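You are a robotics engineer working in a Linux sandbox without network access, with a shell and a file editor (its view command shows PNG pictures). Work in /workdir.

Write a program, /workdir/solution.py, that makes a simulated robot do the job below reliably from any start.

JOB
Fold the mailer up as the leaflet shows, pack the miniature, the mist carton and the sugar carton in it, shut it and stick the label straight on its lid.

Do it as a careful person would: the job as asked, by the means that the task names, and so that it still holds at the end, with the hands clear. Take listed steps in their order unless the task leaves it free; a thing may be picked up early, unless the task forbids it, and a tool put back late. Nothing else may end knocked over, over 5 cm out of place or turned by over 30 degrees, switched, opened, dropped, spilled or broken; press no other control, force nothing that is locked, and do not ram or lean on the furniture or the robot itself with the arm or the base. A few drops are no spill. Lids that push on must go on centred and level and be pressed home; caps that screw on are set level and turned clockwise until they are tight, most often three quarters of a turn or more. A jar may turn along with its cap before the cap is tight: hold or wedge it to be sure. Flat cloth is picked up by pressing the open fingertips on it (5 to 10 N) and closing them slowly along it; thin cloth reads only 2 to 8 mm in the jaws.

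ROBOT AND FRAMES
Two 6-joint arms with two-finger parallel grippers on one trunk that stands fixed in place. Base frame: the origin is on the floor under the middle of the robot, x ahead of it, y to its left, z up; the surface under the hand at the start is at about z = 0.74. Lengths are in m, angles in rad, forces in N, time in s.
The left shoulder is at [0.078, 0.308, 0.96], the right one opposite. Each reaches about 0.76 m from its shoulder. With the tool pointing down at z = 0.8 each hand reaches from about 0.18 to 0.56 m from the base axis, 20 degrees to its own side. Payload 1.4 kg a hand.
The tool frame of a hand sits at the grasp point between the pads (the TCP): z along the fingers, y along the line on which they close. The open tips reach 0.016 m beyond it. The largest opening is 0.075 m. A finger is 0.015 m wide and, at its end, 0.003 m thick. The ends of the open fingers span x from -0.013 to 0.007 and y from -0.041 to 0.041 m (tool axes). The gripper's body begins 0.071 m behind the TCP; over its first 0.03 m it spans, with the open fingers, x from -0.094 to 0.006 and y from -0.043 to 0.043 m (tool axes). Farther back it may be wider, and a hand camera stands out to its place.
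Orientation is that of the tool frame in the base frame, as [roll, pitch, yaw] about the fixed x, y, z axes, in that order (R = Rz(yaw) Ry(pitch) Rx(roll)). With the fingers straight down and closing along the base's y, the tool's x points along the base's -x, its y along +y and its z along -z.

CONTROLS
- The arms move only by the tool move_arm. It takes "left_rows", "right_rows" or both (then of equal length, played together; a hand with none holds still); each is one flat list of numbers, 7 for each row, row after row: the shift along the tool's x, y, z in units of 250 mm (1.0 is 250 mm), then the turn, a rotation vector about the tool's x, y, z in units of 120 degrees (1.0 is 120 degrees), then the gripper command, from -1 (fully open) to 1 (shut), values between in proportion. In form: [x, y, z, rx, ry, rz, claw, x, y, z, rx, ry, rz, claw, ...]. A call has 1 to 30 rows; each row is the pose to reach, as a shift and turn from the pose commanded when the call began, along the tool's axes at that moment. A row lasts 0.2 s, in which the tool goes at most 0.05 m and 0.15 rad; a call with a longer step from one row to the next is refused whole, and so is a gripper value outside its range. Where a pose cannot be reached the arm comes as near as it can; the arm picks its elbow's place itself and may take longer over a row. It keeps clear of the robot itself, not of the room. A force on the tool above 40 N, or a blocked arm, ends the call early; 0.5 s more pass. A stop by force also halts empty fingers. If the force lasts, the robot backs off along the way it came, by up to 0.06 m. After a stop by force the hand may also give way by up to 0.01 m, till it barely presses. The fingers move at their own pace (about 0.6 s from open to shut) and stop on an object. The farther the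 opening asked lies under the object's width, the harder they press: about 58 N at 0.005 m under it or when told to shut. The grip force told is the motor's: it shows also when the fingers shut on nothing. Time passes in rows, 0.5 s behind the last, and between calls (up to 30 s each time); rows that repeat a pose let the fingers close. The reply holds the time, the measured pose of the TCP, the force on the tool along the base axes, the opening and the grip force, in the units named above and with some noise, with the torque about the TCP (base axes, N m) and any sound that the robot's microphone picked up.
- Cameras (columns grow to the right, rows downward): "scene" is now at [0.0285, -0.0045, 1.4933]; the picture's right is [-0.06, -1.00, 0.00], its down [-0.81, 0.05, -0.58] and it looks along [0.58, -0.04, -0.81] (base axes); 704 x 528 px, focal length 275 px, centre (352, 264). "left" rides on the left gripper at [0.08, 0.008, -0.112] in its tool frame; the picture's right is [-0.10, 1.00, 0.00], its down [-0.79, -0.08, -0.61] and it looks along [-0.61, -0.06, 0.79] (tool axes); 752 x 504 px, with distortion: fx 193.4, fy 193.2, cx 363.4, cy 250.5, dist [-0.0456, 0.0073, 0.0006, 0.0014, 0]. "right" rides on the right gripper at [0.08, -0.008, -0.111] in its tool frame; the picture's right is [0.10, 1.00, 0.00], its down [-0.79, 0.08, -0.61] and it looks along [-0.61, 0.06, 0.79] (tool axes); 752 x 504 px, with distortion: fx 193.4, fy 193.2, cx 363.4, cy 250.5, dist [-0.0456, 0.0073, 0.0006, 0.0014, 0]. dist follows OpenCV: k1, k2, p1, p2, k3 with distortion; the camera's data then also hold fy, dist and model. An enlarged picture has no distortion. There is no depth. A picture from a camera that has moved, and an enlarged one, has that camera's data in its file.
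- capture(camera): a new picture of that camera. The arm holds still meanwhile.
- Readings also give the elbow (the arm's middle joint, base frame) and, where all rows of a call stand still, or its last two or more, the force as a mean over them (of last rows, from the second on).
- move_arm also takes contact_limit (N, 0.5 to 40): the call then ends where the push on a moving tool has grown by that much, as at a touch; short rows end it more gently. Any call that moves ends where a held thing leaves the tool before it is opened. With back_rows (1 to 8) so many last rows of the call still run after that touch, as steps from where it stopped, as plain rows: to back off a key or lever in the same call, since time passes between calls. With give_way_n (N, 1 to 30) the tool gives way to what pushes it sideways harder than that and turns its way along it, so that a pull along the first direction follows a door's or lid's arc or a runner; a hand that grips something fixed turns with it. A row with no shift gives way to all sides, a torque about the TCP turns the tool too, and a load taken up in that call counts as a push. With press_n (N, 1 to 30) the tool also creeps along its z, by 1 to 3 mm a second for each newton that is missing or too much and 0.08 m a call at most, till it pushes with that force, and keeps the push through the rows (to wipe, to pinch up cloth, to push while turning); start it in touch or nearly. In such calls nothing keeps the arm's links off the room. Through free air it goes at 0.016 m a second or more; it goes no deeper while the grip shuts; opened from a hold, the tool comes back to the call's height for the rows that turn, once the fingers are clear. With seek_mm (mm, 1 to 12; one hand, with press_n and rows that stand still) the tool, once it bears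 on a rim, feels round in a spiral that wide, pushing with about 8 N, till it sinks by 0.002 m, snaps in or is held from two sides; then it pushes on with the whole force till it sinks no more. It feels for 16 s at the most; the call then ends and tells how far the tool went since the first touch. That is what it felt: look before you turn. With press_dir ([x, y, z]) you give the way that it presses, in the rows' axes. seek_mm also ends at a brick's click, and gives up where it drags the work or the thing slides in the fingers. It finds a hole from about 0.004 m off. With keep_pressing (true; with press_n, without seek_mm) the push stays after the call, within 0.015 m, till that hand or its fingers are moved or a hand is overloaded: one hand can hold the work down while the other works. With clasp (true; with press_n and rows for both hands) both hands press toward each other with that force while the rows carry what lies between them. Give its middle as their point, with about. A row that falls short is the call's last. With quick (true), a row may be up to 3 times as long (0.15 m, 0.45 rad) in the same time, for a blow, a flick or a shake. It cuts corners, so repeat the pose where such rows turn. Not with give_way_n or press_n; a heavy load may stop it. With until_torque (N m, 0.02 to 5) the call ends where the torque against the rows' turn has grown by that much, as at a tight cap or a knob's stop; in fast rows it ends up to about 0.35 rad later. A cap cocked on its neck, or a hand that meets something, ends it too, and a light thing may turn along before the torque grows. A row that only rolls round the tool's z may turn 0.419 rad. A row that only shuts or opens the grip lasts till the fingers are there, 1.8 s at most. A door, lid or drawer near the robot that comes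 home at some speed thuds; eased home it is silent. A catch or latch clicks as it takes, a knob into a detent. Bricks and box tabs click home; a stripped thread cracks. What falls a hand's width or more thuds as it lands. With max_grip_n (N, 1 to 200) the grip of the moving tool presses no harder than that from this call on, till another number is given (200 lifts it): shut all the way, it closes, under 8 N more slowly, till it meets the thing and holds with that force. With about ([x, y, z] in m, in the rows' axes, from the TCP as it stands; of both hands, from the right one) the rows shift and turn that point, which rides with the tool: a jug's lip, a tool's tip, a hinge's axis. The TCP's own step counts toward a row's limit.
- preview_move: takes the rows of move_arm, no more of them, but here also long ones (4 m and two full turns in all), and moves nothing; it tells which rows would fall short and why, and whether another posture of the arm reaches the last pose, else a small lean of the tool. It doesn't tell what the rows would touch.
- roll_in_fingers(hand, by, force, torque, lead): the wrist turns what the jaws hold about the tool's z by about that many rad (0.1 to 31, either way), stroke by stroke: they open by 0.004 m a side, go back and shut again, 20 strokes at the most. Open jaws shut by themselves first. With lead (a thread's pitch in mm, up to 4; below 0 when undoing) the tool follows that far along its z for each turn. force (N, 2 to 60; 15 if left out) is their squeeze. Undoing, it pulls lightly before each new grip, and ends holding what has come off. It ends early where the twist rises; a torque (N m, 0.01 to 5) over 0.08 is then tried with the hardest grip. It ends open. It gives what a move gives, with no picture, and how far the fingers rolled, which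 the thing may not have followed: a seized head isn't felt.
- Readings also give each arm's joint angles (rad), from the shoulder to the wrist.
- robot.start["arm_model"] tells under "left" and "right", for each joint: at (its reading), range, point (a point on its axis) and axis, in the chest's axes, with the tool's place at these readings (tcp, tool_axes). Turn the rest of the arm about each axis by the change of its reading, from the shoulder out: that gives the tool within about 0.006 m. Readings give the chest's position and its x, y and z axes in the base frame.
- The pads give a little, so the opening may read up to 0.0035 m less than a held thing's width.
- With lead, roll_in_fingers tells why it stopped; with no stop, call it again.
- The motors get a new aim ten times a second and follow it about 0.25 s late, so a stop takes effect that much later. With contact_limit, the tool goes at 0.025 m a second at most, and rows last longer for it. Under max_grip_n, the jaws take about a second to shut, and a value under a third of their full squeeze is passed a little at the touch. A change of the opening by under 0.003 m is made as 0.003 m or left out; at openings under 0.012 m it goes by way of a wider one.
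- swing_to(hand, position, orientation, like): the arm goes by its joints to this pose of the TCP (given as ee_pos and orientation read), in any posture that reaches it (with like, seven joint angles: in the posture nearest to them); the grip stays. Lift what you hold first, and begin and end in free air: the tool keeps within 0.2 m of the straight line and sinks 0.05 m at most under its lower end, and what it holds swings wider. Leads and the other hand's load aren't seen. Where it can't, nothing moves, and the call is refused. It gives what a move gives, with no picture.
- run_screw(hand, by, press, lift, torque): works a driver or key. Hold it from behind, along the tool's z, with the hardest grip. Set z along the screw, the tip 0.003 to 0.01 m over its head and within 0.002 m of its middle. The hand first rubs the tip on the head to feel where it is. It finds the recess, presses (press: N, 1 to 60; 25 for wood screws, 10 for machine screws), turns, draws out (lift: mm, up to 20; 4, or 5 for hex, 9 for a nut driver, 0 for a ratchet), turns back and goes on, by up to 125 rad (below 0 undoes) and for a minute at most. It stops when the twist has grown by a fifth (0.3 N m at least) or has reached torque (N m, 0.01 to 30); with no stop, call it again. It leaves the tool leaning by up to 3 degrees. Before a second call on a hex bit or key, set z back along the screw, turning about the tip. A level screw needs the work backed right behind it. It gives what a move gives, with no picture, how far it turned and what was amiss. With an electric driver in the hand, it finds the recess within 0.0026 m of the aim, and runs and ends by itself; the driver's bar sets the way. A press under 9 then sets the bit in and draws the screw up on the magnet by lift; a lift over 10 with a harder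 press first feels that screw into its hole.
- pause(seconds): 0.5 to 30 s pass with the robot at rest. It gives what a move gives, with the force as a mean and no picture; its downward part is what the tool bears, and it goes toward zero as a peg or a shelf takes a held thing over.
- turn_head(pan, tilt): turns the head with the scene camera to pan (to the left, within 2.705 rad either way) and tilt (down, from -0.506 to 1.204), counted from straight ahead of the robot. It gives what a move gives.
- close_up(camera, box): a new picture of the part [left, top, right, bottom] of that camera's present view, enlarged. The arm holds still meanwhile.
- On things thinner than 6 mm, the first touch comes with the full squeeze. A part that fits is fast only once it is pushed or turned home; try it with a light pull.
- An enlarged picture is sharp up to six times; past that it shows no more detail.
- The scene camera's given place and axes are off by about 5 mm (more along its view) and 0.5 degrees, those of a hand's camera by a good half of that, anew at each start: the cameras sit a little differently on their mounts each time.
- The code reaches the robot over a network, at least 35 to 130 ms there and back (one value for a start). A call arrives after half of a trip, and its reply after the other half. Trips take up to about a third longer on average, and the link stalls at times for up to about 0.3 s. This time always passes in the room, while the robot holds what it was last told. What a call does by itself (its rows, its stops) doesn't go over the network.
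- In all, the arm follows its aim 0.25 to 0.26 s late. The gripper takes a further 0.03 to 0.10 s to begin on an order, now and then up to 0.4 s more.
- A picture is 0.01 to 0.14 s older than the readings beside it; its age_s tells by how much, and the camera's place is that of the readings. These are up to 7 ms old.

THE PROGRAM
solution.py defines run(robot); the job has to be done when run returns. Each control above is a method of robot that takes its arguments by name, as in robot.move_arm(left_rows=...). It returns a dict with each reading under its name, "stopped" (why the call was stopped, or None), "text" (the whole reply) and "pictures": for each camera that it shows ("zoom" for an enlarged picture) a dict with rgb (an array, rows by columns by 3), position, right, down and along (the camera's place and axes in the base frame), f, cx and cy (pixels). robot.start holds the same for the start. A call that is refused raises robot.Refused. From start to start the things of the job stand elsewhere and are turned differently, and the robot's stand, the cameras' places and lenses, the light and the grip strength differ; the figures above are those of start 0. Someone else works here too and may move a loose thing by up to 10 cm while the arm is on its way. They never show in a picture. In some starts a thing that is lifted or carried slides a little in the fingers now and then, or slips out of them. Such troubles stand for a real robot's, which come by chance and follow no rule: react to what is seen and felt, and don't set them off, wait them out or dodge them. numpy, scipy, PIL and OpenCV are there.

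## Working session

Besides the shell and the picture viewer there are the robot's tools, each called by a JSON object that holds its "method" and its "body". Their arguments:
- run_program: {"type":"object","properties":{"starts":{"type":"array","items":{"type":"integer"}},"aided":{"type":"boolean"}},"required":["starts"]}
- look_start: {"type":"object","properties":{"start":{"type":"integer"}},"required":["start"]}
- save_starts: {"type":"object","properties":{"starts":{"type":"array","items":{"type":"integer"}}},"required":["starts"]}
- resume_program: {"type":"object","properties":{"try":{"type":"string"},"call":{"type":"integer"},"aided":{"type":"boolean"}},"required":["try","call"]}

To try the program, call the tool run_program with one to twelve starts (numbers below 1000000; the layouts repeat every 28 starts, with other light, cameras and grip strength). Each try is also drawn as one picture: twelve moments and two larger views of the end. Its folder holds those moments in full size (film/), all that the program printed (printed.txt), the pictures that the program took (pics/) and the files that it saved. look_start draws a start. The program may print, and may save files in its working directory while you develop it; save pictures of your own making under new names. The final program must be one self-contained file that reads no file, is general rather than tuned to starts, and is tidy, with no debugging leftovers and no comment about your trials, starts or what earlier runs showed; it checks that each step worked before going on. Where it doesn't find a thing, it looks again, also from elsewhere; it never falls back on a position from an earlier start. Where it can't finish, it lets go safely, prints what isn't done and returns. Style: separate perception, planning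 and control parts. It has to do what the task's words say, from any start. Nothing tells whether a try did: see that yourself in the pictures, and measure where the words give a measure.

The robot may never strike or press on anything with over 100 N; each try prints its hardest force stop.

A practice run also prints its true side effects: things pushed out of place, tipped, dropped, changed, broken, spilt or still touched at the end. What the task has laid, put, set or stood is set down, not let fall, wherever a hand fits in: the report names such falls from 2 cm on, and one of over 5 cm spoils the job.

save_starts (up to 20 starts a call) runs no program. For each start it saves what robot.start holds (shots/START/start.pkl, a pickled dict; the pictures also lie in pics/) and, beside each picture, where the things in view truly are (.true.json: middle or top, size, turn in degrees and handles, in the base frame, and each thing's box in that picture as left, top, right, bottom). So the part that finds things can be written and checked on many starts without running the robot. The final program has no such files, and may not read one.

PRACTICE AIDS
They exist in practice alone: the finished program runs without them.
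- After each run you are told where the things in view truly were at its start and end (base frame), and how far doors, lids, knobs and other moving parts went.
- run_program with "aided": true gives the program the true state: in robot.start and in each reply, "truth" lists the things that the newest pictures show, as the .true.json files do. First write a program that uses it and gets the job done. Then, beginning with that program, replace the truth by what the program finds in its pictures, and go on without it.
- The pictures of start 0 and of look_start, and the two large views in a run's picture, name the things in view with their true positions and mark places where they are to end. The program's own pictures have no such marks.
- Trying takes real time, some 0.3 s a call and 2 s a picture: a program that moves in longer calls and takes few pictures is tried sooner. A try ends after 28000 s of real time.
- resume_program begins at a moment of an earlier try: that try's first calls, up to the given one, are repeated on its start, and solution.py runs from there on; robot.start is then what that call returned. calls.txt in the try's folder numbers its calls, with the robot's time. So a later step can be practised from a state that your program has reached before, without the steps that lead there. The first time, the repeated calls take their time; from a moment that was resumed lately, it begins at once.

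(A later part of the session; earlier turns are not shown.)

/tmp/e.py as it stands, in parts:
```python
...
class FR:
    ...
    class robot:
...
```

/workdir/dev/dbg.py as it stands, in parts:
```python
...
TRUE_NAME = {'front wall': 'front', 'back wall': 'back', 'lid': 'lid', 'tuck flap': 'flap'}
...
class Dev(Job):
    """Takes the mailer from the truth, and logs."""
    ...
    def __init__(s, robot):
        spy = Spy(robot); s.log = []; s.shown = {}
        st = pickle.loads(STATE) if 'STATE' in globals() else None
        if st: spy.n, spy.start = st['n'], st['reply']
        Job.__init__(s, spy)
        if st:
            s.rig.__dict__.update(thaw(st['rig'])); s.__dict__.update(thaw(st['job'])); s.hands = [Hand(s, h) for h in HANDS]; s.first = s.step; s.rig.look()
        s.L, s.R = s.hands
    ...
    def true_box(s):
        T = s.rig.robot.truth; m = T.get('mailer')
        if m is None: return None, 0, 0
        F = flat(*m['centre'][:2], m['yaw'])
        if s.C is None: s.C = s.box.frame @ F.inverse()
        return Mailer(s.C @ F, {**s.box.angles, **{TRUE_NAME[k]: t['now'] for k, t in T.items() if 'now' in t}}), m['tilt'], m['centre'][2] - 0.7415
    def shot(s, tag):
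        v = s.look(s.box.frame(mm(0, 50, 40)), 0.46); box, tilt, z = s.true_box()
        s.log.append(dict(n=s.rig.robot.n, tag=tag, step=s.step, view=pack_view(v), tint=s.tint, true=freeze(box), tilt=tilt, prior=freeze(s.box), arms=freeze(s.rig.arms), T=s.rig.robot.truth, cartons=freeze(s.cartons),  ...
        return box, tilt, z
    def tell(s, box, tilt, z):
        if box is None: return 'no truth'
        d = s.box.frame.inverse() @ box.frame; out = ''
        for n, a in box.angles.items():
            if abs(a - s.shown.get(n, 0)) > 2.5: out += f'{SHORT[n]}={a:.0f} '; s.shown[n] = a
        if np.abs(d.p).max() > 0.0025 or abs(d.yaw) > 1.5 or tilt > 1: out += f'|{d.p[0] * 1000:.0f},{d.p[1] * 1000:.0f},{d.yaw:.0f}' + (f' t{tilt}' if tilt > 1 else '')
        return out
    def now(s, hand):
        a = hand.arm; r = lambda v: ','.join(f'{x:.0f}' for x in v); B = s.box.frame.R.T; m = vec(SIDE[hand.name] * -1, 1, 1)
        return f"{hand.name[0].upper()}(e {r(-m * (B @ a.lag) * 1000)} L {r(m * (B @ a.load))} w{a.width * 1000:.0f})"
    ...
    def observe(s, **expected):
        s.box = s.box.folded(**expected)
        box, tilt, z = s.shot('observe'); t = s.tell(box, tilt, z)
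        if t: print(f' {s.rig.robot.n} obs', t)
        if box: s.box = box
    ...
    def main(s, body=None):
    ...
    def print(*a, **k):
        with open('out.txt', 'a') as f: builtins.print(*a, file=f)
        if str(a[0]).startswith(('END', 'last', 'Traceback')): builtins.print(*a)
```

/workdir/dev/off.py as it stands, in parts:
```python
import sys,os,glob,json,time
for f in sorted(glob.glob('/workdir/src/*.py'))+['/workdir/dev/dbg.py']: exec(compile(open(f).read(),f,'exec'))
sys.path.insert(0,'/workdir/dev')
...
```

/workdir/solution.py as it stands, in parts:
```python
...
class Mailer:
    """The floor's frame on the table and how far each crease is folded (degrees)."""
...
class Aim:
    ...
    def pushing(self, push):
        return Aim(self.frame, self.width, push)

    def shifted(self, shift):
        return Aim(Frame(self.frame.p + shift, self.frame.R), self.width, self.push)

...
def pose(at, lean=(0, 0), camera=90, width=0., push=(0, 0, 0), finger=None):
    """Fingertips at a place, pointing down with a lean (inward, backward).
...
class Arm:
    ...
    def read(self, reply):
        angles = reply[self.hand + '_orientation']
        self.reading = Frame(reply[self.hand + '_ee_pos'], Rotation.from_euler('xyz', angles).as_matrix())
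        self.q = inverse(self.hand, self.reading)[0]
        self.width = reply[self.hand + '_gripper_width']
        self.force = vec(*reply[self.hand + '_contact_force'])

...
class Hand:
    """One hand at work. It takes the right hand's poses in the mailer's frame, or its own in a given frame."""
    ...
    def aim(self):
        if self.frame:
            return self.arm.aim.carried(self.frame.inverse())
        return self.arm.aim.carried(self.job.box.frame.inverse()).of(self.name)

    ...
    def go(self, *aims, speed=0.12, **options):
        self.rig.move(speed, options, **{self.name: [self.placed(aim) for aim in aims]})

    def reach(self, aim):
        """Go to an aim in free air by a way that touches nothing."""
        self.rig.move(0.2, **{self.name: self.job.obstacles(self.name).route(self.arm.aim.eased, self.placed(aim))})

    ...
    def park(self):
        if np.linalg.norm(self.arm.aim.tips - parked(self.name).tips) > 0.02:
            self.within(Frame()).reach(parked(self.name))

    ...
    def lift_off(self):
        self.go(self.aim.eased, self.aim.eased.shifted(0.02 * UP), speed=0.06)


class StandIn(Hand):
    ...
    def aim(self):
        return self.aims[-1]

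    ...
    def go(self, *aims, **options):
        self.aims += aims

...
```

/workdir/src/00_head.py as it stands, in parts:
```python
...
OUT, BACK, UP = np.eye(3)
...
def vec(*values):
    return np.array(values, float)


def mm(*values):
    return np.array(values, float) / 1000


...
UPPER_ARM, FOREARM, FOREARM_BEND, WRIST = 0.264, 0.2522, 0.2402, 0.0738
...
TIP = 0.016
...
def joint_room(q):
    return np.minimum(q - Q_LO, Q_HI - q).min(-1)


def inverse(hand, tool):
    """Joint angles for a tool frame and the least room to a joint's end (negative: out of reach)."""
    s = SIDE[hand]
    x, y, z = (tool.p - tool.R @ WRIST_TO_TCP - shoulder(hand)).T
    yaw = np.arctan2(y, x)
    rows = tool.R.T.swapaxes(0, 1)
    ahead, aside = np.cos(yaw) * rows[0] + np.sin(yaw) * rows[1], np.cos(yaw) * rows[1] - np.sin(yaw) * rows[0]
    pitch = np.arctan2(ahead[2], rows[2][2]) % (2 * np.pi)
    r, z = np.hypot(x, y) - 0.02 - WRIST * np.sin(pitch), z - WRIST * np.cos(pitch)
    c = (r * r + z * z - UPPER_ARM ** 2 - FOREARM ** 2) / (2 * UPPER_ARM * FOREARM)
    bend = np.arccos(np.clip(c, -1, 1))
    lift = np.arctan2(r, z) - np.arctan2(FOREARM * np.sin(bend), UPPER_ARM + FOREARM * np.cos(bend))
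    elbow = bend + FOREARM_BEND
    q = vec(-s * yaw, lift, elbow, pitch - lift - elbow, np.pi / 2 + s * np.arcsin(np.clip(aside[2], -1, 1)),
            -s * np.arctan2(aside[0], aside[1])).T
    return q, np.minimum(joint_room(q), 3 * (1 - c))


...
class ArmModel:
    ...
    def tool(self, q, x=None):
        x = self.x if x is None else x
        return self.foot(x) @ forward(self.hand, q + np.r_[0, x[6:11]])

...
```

View /workdir/pics/m.png

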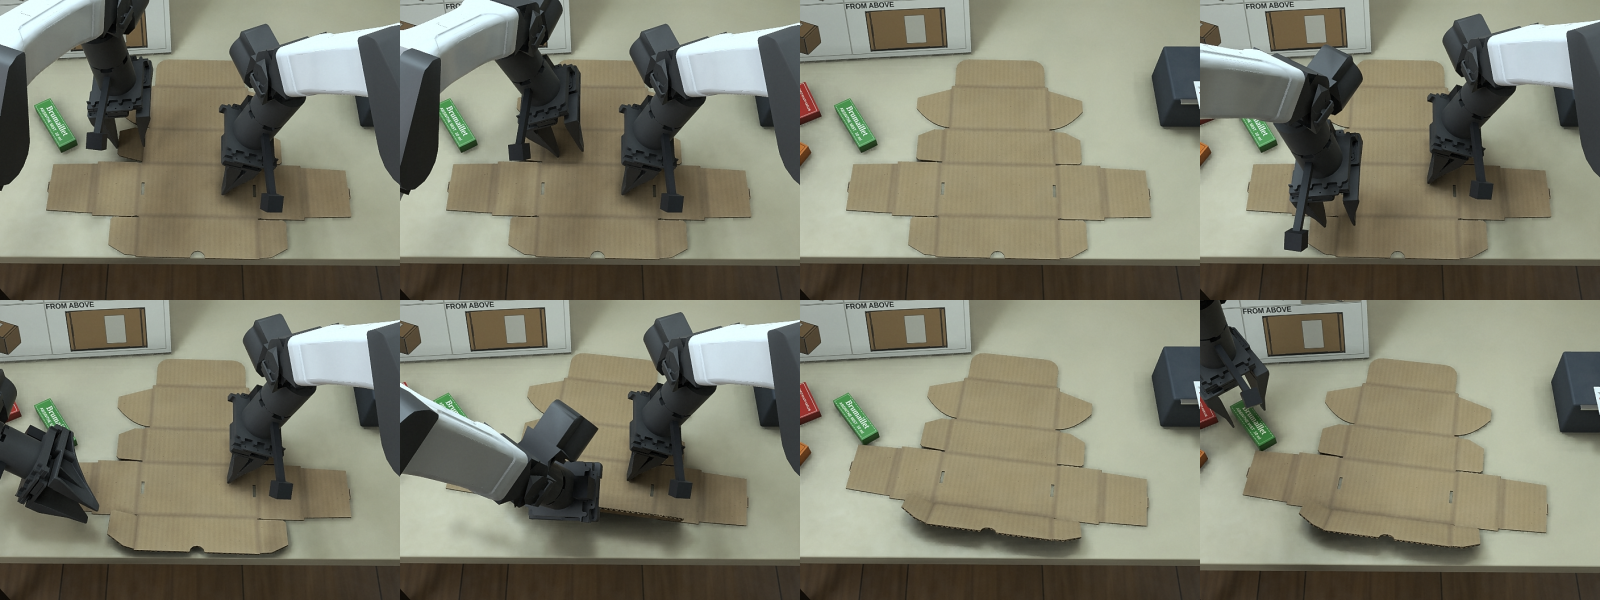

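```bash
cd /workdir
cat > dev/mk.sh <<'EOF'
#!/bin/bash
# usage: mk.sh main.py [state.pkl ...]
cd /workdir; cat src/*.py dev/dbg.py $1 > solution.py; shift
if [ -n "$1" ]; then python3 -c "
import sys
print('\nSTATES =', repr([open(f,'rb').read() for f in sys.argv[1:]]))" "$@" >> solution.py; fi
python3 -m py_compile solution.py
EOF
python - <<'EOF'
s=open('dev/dbg.py').read()
s=s.replace("st = pickle.loads(STATE) if 'STATE' in globals() else None","""st = min(map(pickle.loads, STATES), key=lambda st: abs(st['reply']['t'] - robot.start['t']) + 100 * np.abs(vec(*st['reply']['left_ee_pos']) - robot.start['left_ee_pos']).sum()) if 'STATES' in globals() else None""")
s=s.replace("s.log = []; s.shown = {}","s.log = []; s.shown = {}; s.sticky = {}")
s=s.replace("        return Mailer(s.C @ F, {**s.box.angles, **{TRUE_NAME[k]: t['now'] for k, t in T.items() if 'now' in t}}),","        s.sticky.update({TRUE_NAME[k]: t['now'] for k, t in T.items() if 'now' in t})\n        return Mailer(s.C @ F, s.sticky),")
s=s.replace("        if str(a[0]).startswith(('END', 'last', 'Traceback')): builtins.print(*a)","        if globals().get('LOUD') or str(a[0]).startswith(('END', 'last', 'Traceback')): builtins.print(*a)")
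s+='''

def _park(self, park=Hand.park):
    if self.job.verbose and self.job.step >= 0 and np.linalg.norm(self.arm.aim.tips - self.job.box.frame.p) < 0.3:
        t = self.job.tell(*self.job.shot('park'))
        if t: print(f' {self.rig.robot.n} park', t)
    park(self)
Hand.park = _park
'''
open('dev/dbg.py','w').write(s)
s=open('src/00_head.py').read()
s=s.replace("    return q, np.minimum(joint_room(q), 3 * (1 - c))","    return q, np.minimum(joint_room(q), (UPPER_ARM + FOREARM - np.hypot(r, z)) / 0.15)")
open('src/00_head.py','w').write(s)
EOF
cat > dev/h1.py <<'EOF'

LOUD = True
def run(robot):
    j = Dev(robot); L, R = j.L, j.R
    def body():
        j.observe(); s = -1
        for f, speed, lean, cam, w in ((5,.1,(0,0),90,0), (5,.03,(0,0),90,0), (2,.05,(0,0),90,0), (12,.05,(0,0),90,0), (5,.05,(0,25),90,0), (5,.05,(0,-25),90,0), (5,.05,(25,0),90,0), (5,.05,(25,0),90,30), (5,.05,(0,0),90,60), (5,.05,(45,0),0,0)):
            t = pose((0, 30, 3), lean, cam, w, finger=OUT if w and lean[0] else None)
            R.reach(t.shifted(0.015 * UP)); R.go(t, t.pushing(-f * UP), speed=0.04); a = j.now(R)
            R.go(t.shifted(mm(60 * s, 0, 0)).pushing(-f * UP), speed=speed); print(f, speed, lean, cam, w, a, end=' ') if 0 else None
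            print((f, speed, lean, cam, w), a, j.now(R), j.tell(*j.shot('x'))); R.lift_off(); j.box = j.shot('x')[0]; s = -s
    j.main(body)
EOF
dev/mk.sh dev/h1.py runs/063_start13/state253.pkl
```

```text
(no output)
```

{"method": "resume_program", "body": {"try": "063_start13", "call": 253, "aided": true}}

```text
start 13: the program ran to its end; ended at 340 s after 6 calls; force stops 0; side effects: gs box is still touched; picture: runs/064_start13/film.png
truly, at the start (base frame, m): mailer middle [0.528, -0.081, 0.741], turned 136.0 degrees; miniature middle [0.613, 0.236, 0.75], turned -25.0 degrees; mailer inside top [0.525, -0.084, 0.743], turned 136.0 degrees; mist carton middle [0.6, 0.396, 0.748], turned 134.0 degrees; sugar carton middle [0.415, 0.289, 0.748], turned -25.0 degrees; label middle [0.441, -0.363, 0.815], turned -94.0 degrees; mailer right lid wing middle [0.341, -0.119, 0.741], turned to 0.0 degrees (shut 90.0, open 0.0); mailer right back ear middle [0.394, -0.06, 0.741], turned to 0.0 degrees (shut 90.0, open 0.0); mailer lid middle [0.417, -0.194, 0.741], turned to -0.0 degrees (shut 90.0, open 0.0); mailer tuck flap middle [0.364, -0.247, 0.741], turned to -0.0 degrees (shut 90.0, open 0.0); mailer right inner wall middle [0.385, 0.059, 0.741], turned to -0.0 degrees (shut 90.0, open 0.0); mailer back wall middle [0.471, -0.138, 0.741], turned to -0.0 degrees (shut 90.0, open 0.0); mailer right outer wall middle [0.437, 0.008, 0.741], turned to -0.0 degrees (shut 90.0, open 0.0); mailer right wall top middle [0.411, 0.034, 0.741], turned to -0.0 degrees (shut 90.0, open 0.0); mailer left lid wing middle [0.493, -0.268, 0.741], turned to 0.0 degrees (shut 90.0, open 0.0); mailer right front ear middle [0.504, 0.052, 0.741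], turned to -0.0 degrees (shut 90.0, open 0.0)
truly, at the end (base frame, m): mailer middle [0.42, -0.01, 0.741], turned -93.0 degrees; miniature middle [0.478, 0.465, 0.75], turned -29.0 degrees; mailer inside top [0.424, -0.01, 0.743], turned -93.0 degrees; mist carton middle [0.6, 0.396, 0.748], turned 134.0 degrees; sugar carton middle [0.421, 0.363, 0.748], turned 1.0 degrees; label middle [0.441, -0.363, 0.815], turned -94.0 degrees; mailer back wall middle [0.5, -0.015, 0.742], turned to 0.0 degrees (shut 90.0, open 0.0); mailer front wall middle [0.341, -0.006, 0.742], turned to 0.0 degrees (shut 90.0, open 0.0); mailer left back ear middle [0.505, 0.096, 0.742], turned to 0.0 degrees (shut 90.0, open 0.0); mailer right back ear middle [0.493, -0.125, 0.742], turned to 0.1 degrees (shut 90.0, open 0.0); mailer left outer wall middle [0.427, 0.117, 0.742], turned to 0.0 degrees (shut 90.0, open 0.0); mailer lid middle [0.579, -0.019, 0.742], turned to -0.0 degrees (shut 90.0, open 0.0); mailer right outer wall middle [0.413, -0.137, 0.742], turned to 0.0 degrees (shut 90.0, open 0.0); mailer left front ear middle [0.348, 0.104, 0.742], turned to 0.0 degrees (shut 90.0, open 0.0); mailer right front ear middle [0.336, -0.116, 0.742], turned to 0.0 degrees (shut 90.0, open 0.0); mailer left wall top middle [0.429, 0.153, 0.742], turned to 0.1 degrees (shut 90.0, open 0.0)
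truly, parts that move: mailer right lid wing turns from 90 (shut) to 0 (open) degrees: 0 at the start, 0 to 0.2 on the way, 0.2 at the end; mailer right back ear turns from 90 (shut) to 0 (open) degrees: 0 at the start, 0 to 0.1 on the way, 0.1 at the end; mailer lid turns from 90 (shut) to 0 (open) degrees: -0 at the start, -0 to -0 on the way, -0 at the end; mailer tuck flap turns from 90 (shut) to 0 (open) degrees: -0 at the start, -0 to -0 on the way, 0 at the end; mailer right inner wall turns from 90 (shut) to 0 (open) degrees: -0 at the start, -0 to 0.1 on the way, 0 at the end; mailer back wall turns from 90 (shut) to 0 (open) degrees: -0 at the start, -0 to -0 on the way, 0 at the end; mailer right outer wall turns from 90 (shut) to 0 (open) degrees: -0 at the start, -0 to -0 on the way, 0 at the end; mailer right wall top turns from 90 (shut) to 0 (open) degrees: -0 at the start, -0.1 to 0.1 on the way, -0 at the end
END: the right hand cannot reach [0.456 0.039 0.759]
last state 259 t 339.8
```

```bash
cd /workdir && sed -i 's/t = pose((0, 30, 3)/t = pose((65 - 0 * s, -20, 3)/; s/s = -1$/s = 1/' dev/h1.py && dev/mk.sh dev/h1.py runs/063_start13/state253.pkl
```

```text
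(no output)
```

{"method": "resume_program", "body": {"try": "063_start13", "call": 253, "aided": true}}

```text
start 13: the program ran to its end; ended at 369 s after 52 calls; force stops 0; side effects: none; picture: runs/065_start13/film.png
truly, at the start (base frame, m): mailer middle [0.528, -0.081, 0.741], turned 136.0 degrees; miniature middle [0.613, 0.236, 0.75], turned -25.0 degrees; mailer inside top [0.525, -0.084, 0.743], turned 136.0 degrees; mist carton middle [0.6, 0.396, 0.748], turned 134.0 degrees; sugar carton middle [0.415, 0.289, 0.748], turned -25.0 degrees; label middle [0.441, -0.363, 0.815], turned -94.0 degrees; mailer right lid wing middle [0.341, -0.119, 0.741], turned to 0.0 degrees (shut 90.0, open 0.0); mailer right back ear middle [0.394, -0.06, 0.741], turned to 0.0 degrees (shut 90.0, open 0.0); mailer lid middle [0.417, -0.194, 0.741], turned to -0.0 degrees (shut 90.0, open 0.0); mailer tuck flap middle [0.364, -0.247, 0.741], turned to -0.0 degrees (shut 90.0, open 0.0); mailer right inner wall middle [0.385, 0.059, 0.741], turned to -0.0 degrees (shut 90.0, open 0.0); mailer back wall middle [0.471, -0.138, 0.741], turned to -0.0 degrees (shut 90.0, open 0.0); mailer right outer wall middle [0.437, 0.008, 0.741], turned to -0.0 degrees (shut 90.0, open 0.0); mailer right wall top middle [0.411, 0.034, 0.741], turned to -0.0 degrees (shut 90.0, open 0.0); mailer left lid wing middle [0.493, -0.268, 0.741], turned to 0.0 degrees (shut 90.0, open 0.0); mailer right front ear middle [0.504, 0.052, 0.741], turned to -0.0 degrees (shut 90.0, open 0.0)
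truly, at the end (base frame, m): mailer middle [0.408, -0.012, 0.742], turned -88.0 degrees; miniature middle [0.478, 0.465, 0.75], turned -29.0 degrees; mailer inside top [0.412, -0.012, 0.743], turned -88.0 degrees; mist carton middle [0.6, 0.396, 0.748], turned 134.0 degrees; sugar carton middle [0.421, 0.363, 0.748], turned 1.0 degrees; label middle [0.441, -0.363, 0.815], turned -94.0 degrees; mailer right outer wall middle [0.412, -0.139, 0.742], turned to 0.0 degrees (shut 90.0, open 0.0); mailer right front ear middle [0.333, -0.125, 0.742], turned to 0.0 degrees (shut 90.0, open 0.0); mailer right wall top middle [0.413, -0.176, 0.742], turned to -0.0 degrees (shut 90.0, open 0.0); mailer front wall middle [0.328, -0.015, 0.742], turned to 0.1 degrees (shut 90.0, open 0.0); mailer right inner wall middle [0.415, -0.212, 0.742], turned to 0.0 degrees (shut 90.0, open 0.0); mailer right back ear middle [0.49, -0.12, 0.742], turned to 0.1 degrees (shut 90.0, open 0.0); mailer back wall middle [0.488, -0.009, 0.742], turned to -0.0 degrees (shut 90.0, open 0.0); mailer right lid wing middle [0.569, -0.113, 0.742], turned to 0.2 degrees (shut 90.0, open 0.0); mailer left front ear middle [0.326, 0.095, 0.742], turned to 0.0 degrees (shut 90.0, open 0.0); mailer lid middle [0.566, -0.007, 0.741], turned to 0.0 degrees (shut 90.0, open 0.0)
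truly, parts that move: mailer right lid wing turns from 90 (shut) to 0 (open) degrees: 0 at the start, 0 to 0.2 on the way, 0.2 at the end; mailer right back ear turns from 90 (shut) to 0 (open) degrees: 0 at the start, 0 to 0.1 on the way, 0.1 at the end; mailer lid turns from 90 (shut) to 0 (open) degrees: -0 at the start, -0 to -0 on the way, 0 at the end; mailer tuck flap turns from 90 (shut) to 0 (open) degrees: -0 at the start, -0 to -0 on the way, -0 at the end; mailer right inner wall turns from 90 (shut) to 0 (open) degrees: -0 at the start, -0 to -0 on the way, 0 at the end; mailer back wall turns from 90 (shut) to 0 (open) degrees: -0 at the start, -0 to -0 on the way, -0 at the end; mailer right outer wall turns from 90 (shut) to 0 (open) degrees: -0 at the start, -0 to -0 on the way, 0 at the end; mailer right wall top turns from 90 (shut) to 0 (open) degrees: -0 at the start, -0 to -0 on the way, -0 at the end
(5, 0.1, (0, 0), 90, 0) R(e -1,-3,-2 L -0,-0,-7 w0) R(e -14,4,-1 L 2,0,-2 w0) |22,-1,3
(5, 0.03, (0, 0), 90, 0) R(e -2,-1,-2 L -0,-0,-7 w0) R(e 16,-3,-2 L -2,-1,-6 w0) |-32,0,-2
(2, 0.05, (0, 0), 90, 0) R(e 0,-1,-1 L -0,-0,-4 w0) R(e -7,2,-1 L 1,1,-0 w0) |15,-3,2
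(12, 0.05, (0, 0), 90, 0) R(e -1,-2,-2 L -0,-1,-14 w0) R(e 43,-5,-2 L -5,-2,-13 w0) |-11,-1,-0
(5, 0.05, (0, 25), 90, 0) R(e 2,-2,1 L -1,1,-9 w0) R(e -14,0,1 L 2,0,-3 w0) |21,-3,2
END: the right hand cannot reach [ 0.398 -0.086  0.773]
last state 305 t 368.7
```

```bash
cd /workdir && cat > dev/h1.py <<'EOF'

LOUD = True
def run(robot):
    j = Dev(robot); L, R = j.L, j.R
    def body():
        j.observe()
        for f, speed, lean, cam, w in ((8,.06,(0,0),90,0), (8,.15,(0,0),90,0), (14,.06,(0,0),90,0), (8,.06,(25,0),90,0), (8,.06,(0,0),90,60), (8,.06,(40,0),0,0), (8,.06,(0,30),90,0)):
          for s in (1, -1):
            t = pose((65, -10, 3), lean, cam, w)
            try:
                R.reach(t.shifted(0.015 * UP)); R.go(t, t.pushing(-f * UP), speed=0.04); a = j.now(R); p = R.arm.tool(vec(0, 0, TIP))
                push = f * (0.38 * s * OUT - UP)
                R.go(t.pushing(push), t.shifted(mm(60 * s, 0, 0)).pushing(push), speed=speed); d = j.box.frame.R.T @ (R.arm.tool(vec(0, 0, TIP)) - p) * 1000
                print((f, speed, lean, cam, w), a, j.now(R), d.round(), j.tell(*j.shot('x')))
            except Trouble as e: print(e)
            R.lift_off(); j.box = j.shot('x')[0]
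    j.main(body)
EOF
dev/mk.sh dev/h1.py runs/063_start13/state253.pkl
```

```text
(no output)
```

{"method": "resume_program", "body": {"try": "063_start13", "call": 253, "aided": true}}

```text
start 13: the program ran to its end; ended at 444 s after 142 calls; force stops 0; side effects: none; picture: runs/066_start13/film.png
truly, at the start (base frame, m): mailer middle [0.528, -0.081, 0.741], turned 136.0 degrees; miniature middle [0.613, 0.236, 0.75], turned -25.0 degrees; mailer inside top [0.525, -0.084, 0.743], turned 136.0 degrees; mist carton middle [0.6, 0.396, 0.748], turned 134.0 degrees; sugar carton middle [0.415, 0.289, 0.748], turned -25.0 degrees; label middle [0.441, -0.363, 0.815], turned -94.0 degrees; mailer right lid wing middle [0.341, -0.119, 0.741], turned to 0.0 degrees (shut 90.0, open 0.0); mailer right back ear middle [0.394, -0.06, 0.741], turned to 0.0 degrees (shut 90.0, open 0.0); mailer lid middle [0.417, -0.194, 0.741], turned to -0.0 degrees (shut 90.0, open 0.0); mailer tuck flap middle [0.364, -0.247, 0.741], turned to -0.0 degrees (shut 90.0, open 0.0); mailer right inner wall middle [0.385, 0.059, 0.741], turned to -0.0 degrees (shut 90.0, open 0.0); mailer back wall middle [0.471, -0.138, 0.741], turned to -0.0 degrees (shut 90.0, open 0.0); mailer right outer wall middle [0.437, 0.008, 0.741], turned to -0.0 degrees (shut 90.0, open 0.0); mailer right wall top middle [0.411, 0.034, 0.741], turned to -0.0 degrees (shut 90.0, open 0.0); mailer left lid wing middle [0.493, -0.268, 0.741], turned to 0.0 degrees (shut 90.0, open 0.0); mailer right front ear middle [0.504, 0.052, 0.741], turned to -0.0 degrees (shut 90.0, open 0.0)
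truly, at the end (base frame, m): mailer middle [0.421, -0.015, 0.742], turned -84.0 degrees; miniature middle [0.478, 0.465, 0.75], turned -29.0 degrees; mailer inside top [0.425, -0.015, 0.743], turned -84.0 degrees; mist carton middle [0.6, 0.396, 0.748], turned 134.0 degrees; sugar carton middle [0.421, 0.363, 0.748], turned 1.0 degrees; label middle [0.441, -0.363, 0.815], turned -94.0 degrees; mailer front wall middle [0.341, -0.024, 0.742], turned to 0.1 degrees (shut 90.0, open 0.0); mailer right outer wall middle [0.435, -0.142, 0.742], turned to 0.0 degrees (shut 90.0, open 0.0); mailer right front ear middle [0.355, -0.134, 0.742], turned to 0.1 degrees (shut 90.0, open 0.0); mailer back wall middle [0.5, -0.007, 0.742], turned to -0.0 degrees (shut 90.0, open 0.0); mailer right back ear middle [0.511, -0.116, 0.742], turned to 0.1 degrees (shut 90.0, open 0.0); mailer right wall top middle [0.439, -0.178, 0.742], turned to 0.0 degrees (shut 90.0, open 0.0); mailer right inner wall middle [0.443, -0.214, 0.742], turned to 0.1 degrees (shut 90.0, open 0.0); mailer left front ear middle [0.33, 0.086, 0.742], turned to 0.0 degrees (shut 90.0, open 0.0); mailer left outer wall middle [0.407, 0.111, 0.742], turned to 0.0 degrees (shut 90.0, open 0.0); mailer left back ear middle [0.486, 0.103, 0.742], turned to 0.0 degrees (shut 90.0, open 0.0)
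truly, parts that move: mailer right lid wing turns from 90 (shut) to 0 (open) degrees: 0 at the start, 0 to 0.2 on the way, 0.2 at the end; mailer right back ear turns from 90 (shut) to 0 (open) degrees: 0 at the start, 0 to 0.1 on the way, 0.1 at the end; mailer lid turns from 90 (shut) to 0 (open) degrees: -0 at the start, -0 to -0 on the way, -0 at the end; mailer tuck flap turns from 90 (shut) to 0 (open) degrees: -0 at the start, -0 to -0 on the way, -0 at the end; mailer right inner wall turns from 90 (shut) to 0 (open) degrees: -0 at the start, -0 to 0.1 on the way, 0.1 at the end; mailer back wall turns from 90 (shut) to 0 (open) degrees: -0 at the start, -0 to -0 on the way, -0 at the end; mailer right outer wall turns from 90 (shut) to 0 (open) degrees: -0 at the start, -0 to -0 on the way, 0 at the end; mailer right wall top turns from 90 (shut) to 0 (open) degrees: -0 at the start, -0 to -0 on the way, 0 at the end
(8, 0.06, (0, 0), 90, 0) R(e -2,-2,-2 L -0,-0,-9 w0) R(e -2,1,-2 L 3,0,-6 w0) [60.  4.  0.] |45,-2,3
(8, 0.06, (0, 0), 90, 0) R(e -0,-2,-2 L -0,-0,-10 w0) R(e 2,-0,-2 L -4,-1,-8 w0) [-57.   2.  -0.] |-41,3,-1
(8, 0.15, (0, 0), 90, 0) R(e 1,-2,-2 L -0,-0,-9 w0) R(e -2,3,-2 L 3,0,-7 w0) [57.  5.  0.] |37,-3,4
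(8, 0.15, (0, 0), 90, 0) R(e -0,-2,-2 L -0,-1,-10 w0) R(e 5,0,-2 L -4,-1,-8 w0) [-55.   2.  -0.] |-31,1,-2
(14, 0.06, (0, 0), 90, 0) R(e 1,-1,-2 L -0,-0,-15 w0) R(e -4,3,-2 L 6,0,-12 w0) [54.  4.  0.] |44,-0,2
(14, 0.06, (0, 0), 90, 0) R(e -0,-2,-2 L -0,-0,-16 w0) R(e 5,1,-3 L -6,-1,-14 w0) [-54.   3.  -0.] |-42,3,-1
(8, 0.06, (25, 0), 90, 0) R(e 2,-2,-2 L -1,0,-8 w0) R(e -1,-1,-2 L 4,-0,-5 w0) [56.  1.  0.] |44,-4,3
(8, 0.06, (25, 0), 90, 0) R(e 0,-2,-2 L -1,-0,-10 w0) R(e 4,3,-1 L -5,-0,-10 w0) [-56.   6.   1.] |-46,6,-2
(8, 0.06, (0, 0), 90, 60) R(e 1,-1,-2 L -0,-0,-11 w60) R(e 1,3,-1 L 3,0,-6 w60) [60.  3.  0.] |35,-2,1
(8, 0.06, (0, 0), 90, 60) R(e 0,-0,-1 L -0,-0,-11 w60) R(e 2,3,-2 L -3,-1,-8 w60) [-58.   4.  -0.] |-31,1,-0
(8, 0.06, (40, 0), 0, 0) R(e 1,-4,1 L -1,0,-9 w0) R(e -5,0,2 L 5,-1,-5 w0) [54.  4.  0.] |40,-2,3
(8, 0.06, (40, 0), 0, 0) R(e -1,-1,2 L -1,0,-11 w0) R(e 4,6,2 L -5,0,-11 w0) [-55.   7.   0.] |-43,7,-2
(8, 0.06, (0, 30), 90, 0) R(e 2,-3,1 L -0,2,-12 w0) R(e -6,-2,1 L 4,0,-8 w0) [52.  1.  0.] |38,-1,3
(8, 0.06, (0, 30), 90, 0) R(e -1,-3,1 L -0,2,-13 w0) R(e 13,1,1 L -5,0,-11 w0) [-46.   4.  -0.] |-33,7,-1
last state 395 t 444.0
```

```bash
cd /workdir; wc -l src/* dev/*.py; cat dev/mk.sh
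```

```text
   232 src/00_head.py
   151 src/05_model.py
   153 src/10_see.py
    95 src/12_things.py
   223 src/20_poses.py
   213 src/22_plan.py
   193 src/30_rig.py
   107 src/32_hand.py
   264 src/40_fold.py
   140 src/42_cartons.py
   210 src/60_job.py
     3 dev/all.py
    83 dev/base.py
    49 dev/chk.py
    14 dev/close1.py
   122 dev/dbg.py
    50 dev/dry.py
    22 dev/e1.py
    21 dev/e10.py
    16 dev/e11.py
    24 dev/e12.py
    29 dev/e13.py
    21 dev/e14.py
    34 dev/e2.py
    21 dev/e3.py
    17 dev/e4.py
    32 dev/e5.py
    25 dev/e6.py
    20 dev/e7.py
    38 dev/e8.py
    36 dev/e9.py
     8 dev/f1.py
    14 dev/f2.py
     5 dev/f3.py
     5 dev/f4.py
    10 dev/f5.py
    14 dev/f6.py
    18 dev/f7.py
    24 dev/g1.py
    21 dev/g2.py
    27 dev/g3.py
    23 dev/g4.py
    41 dev/g5.py
     9 dev/geom.py
    17 dev/h1.py
    42 dev/kin.py
    17 dev/mont.py
    25 dev/off.py
     8 dev/p13.py
  2986 total
#!/bin/bash
# usage: mk.sh main.py [state.pkl ...]
cd /workdir; cat src/*.py dev/dbg.py $1 > solution.py; shift
if [ -n "$1" ]; then python3 -c "
import sys
print('\nSTATES =', repr([open(f,'rb').read() for f in sys.argv[1:]]))" "$@" >> solution.py; fi
python3 -m py_compile solution.py
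```

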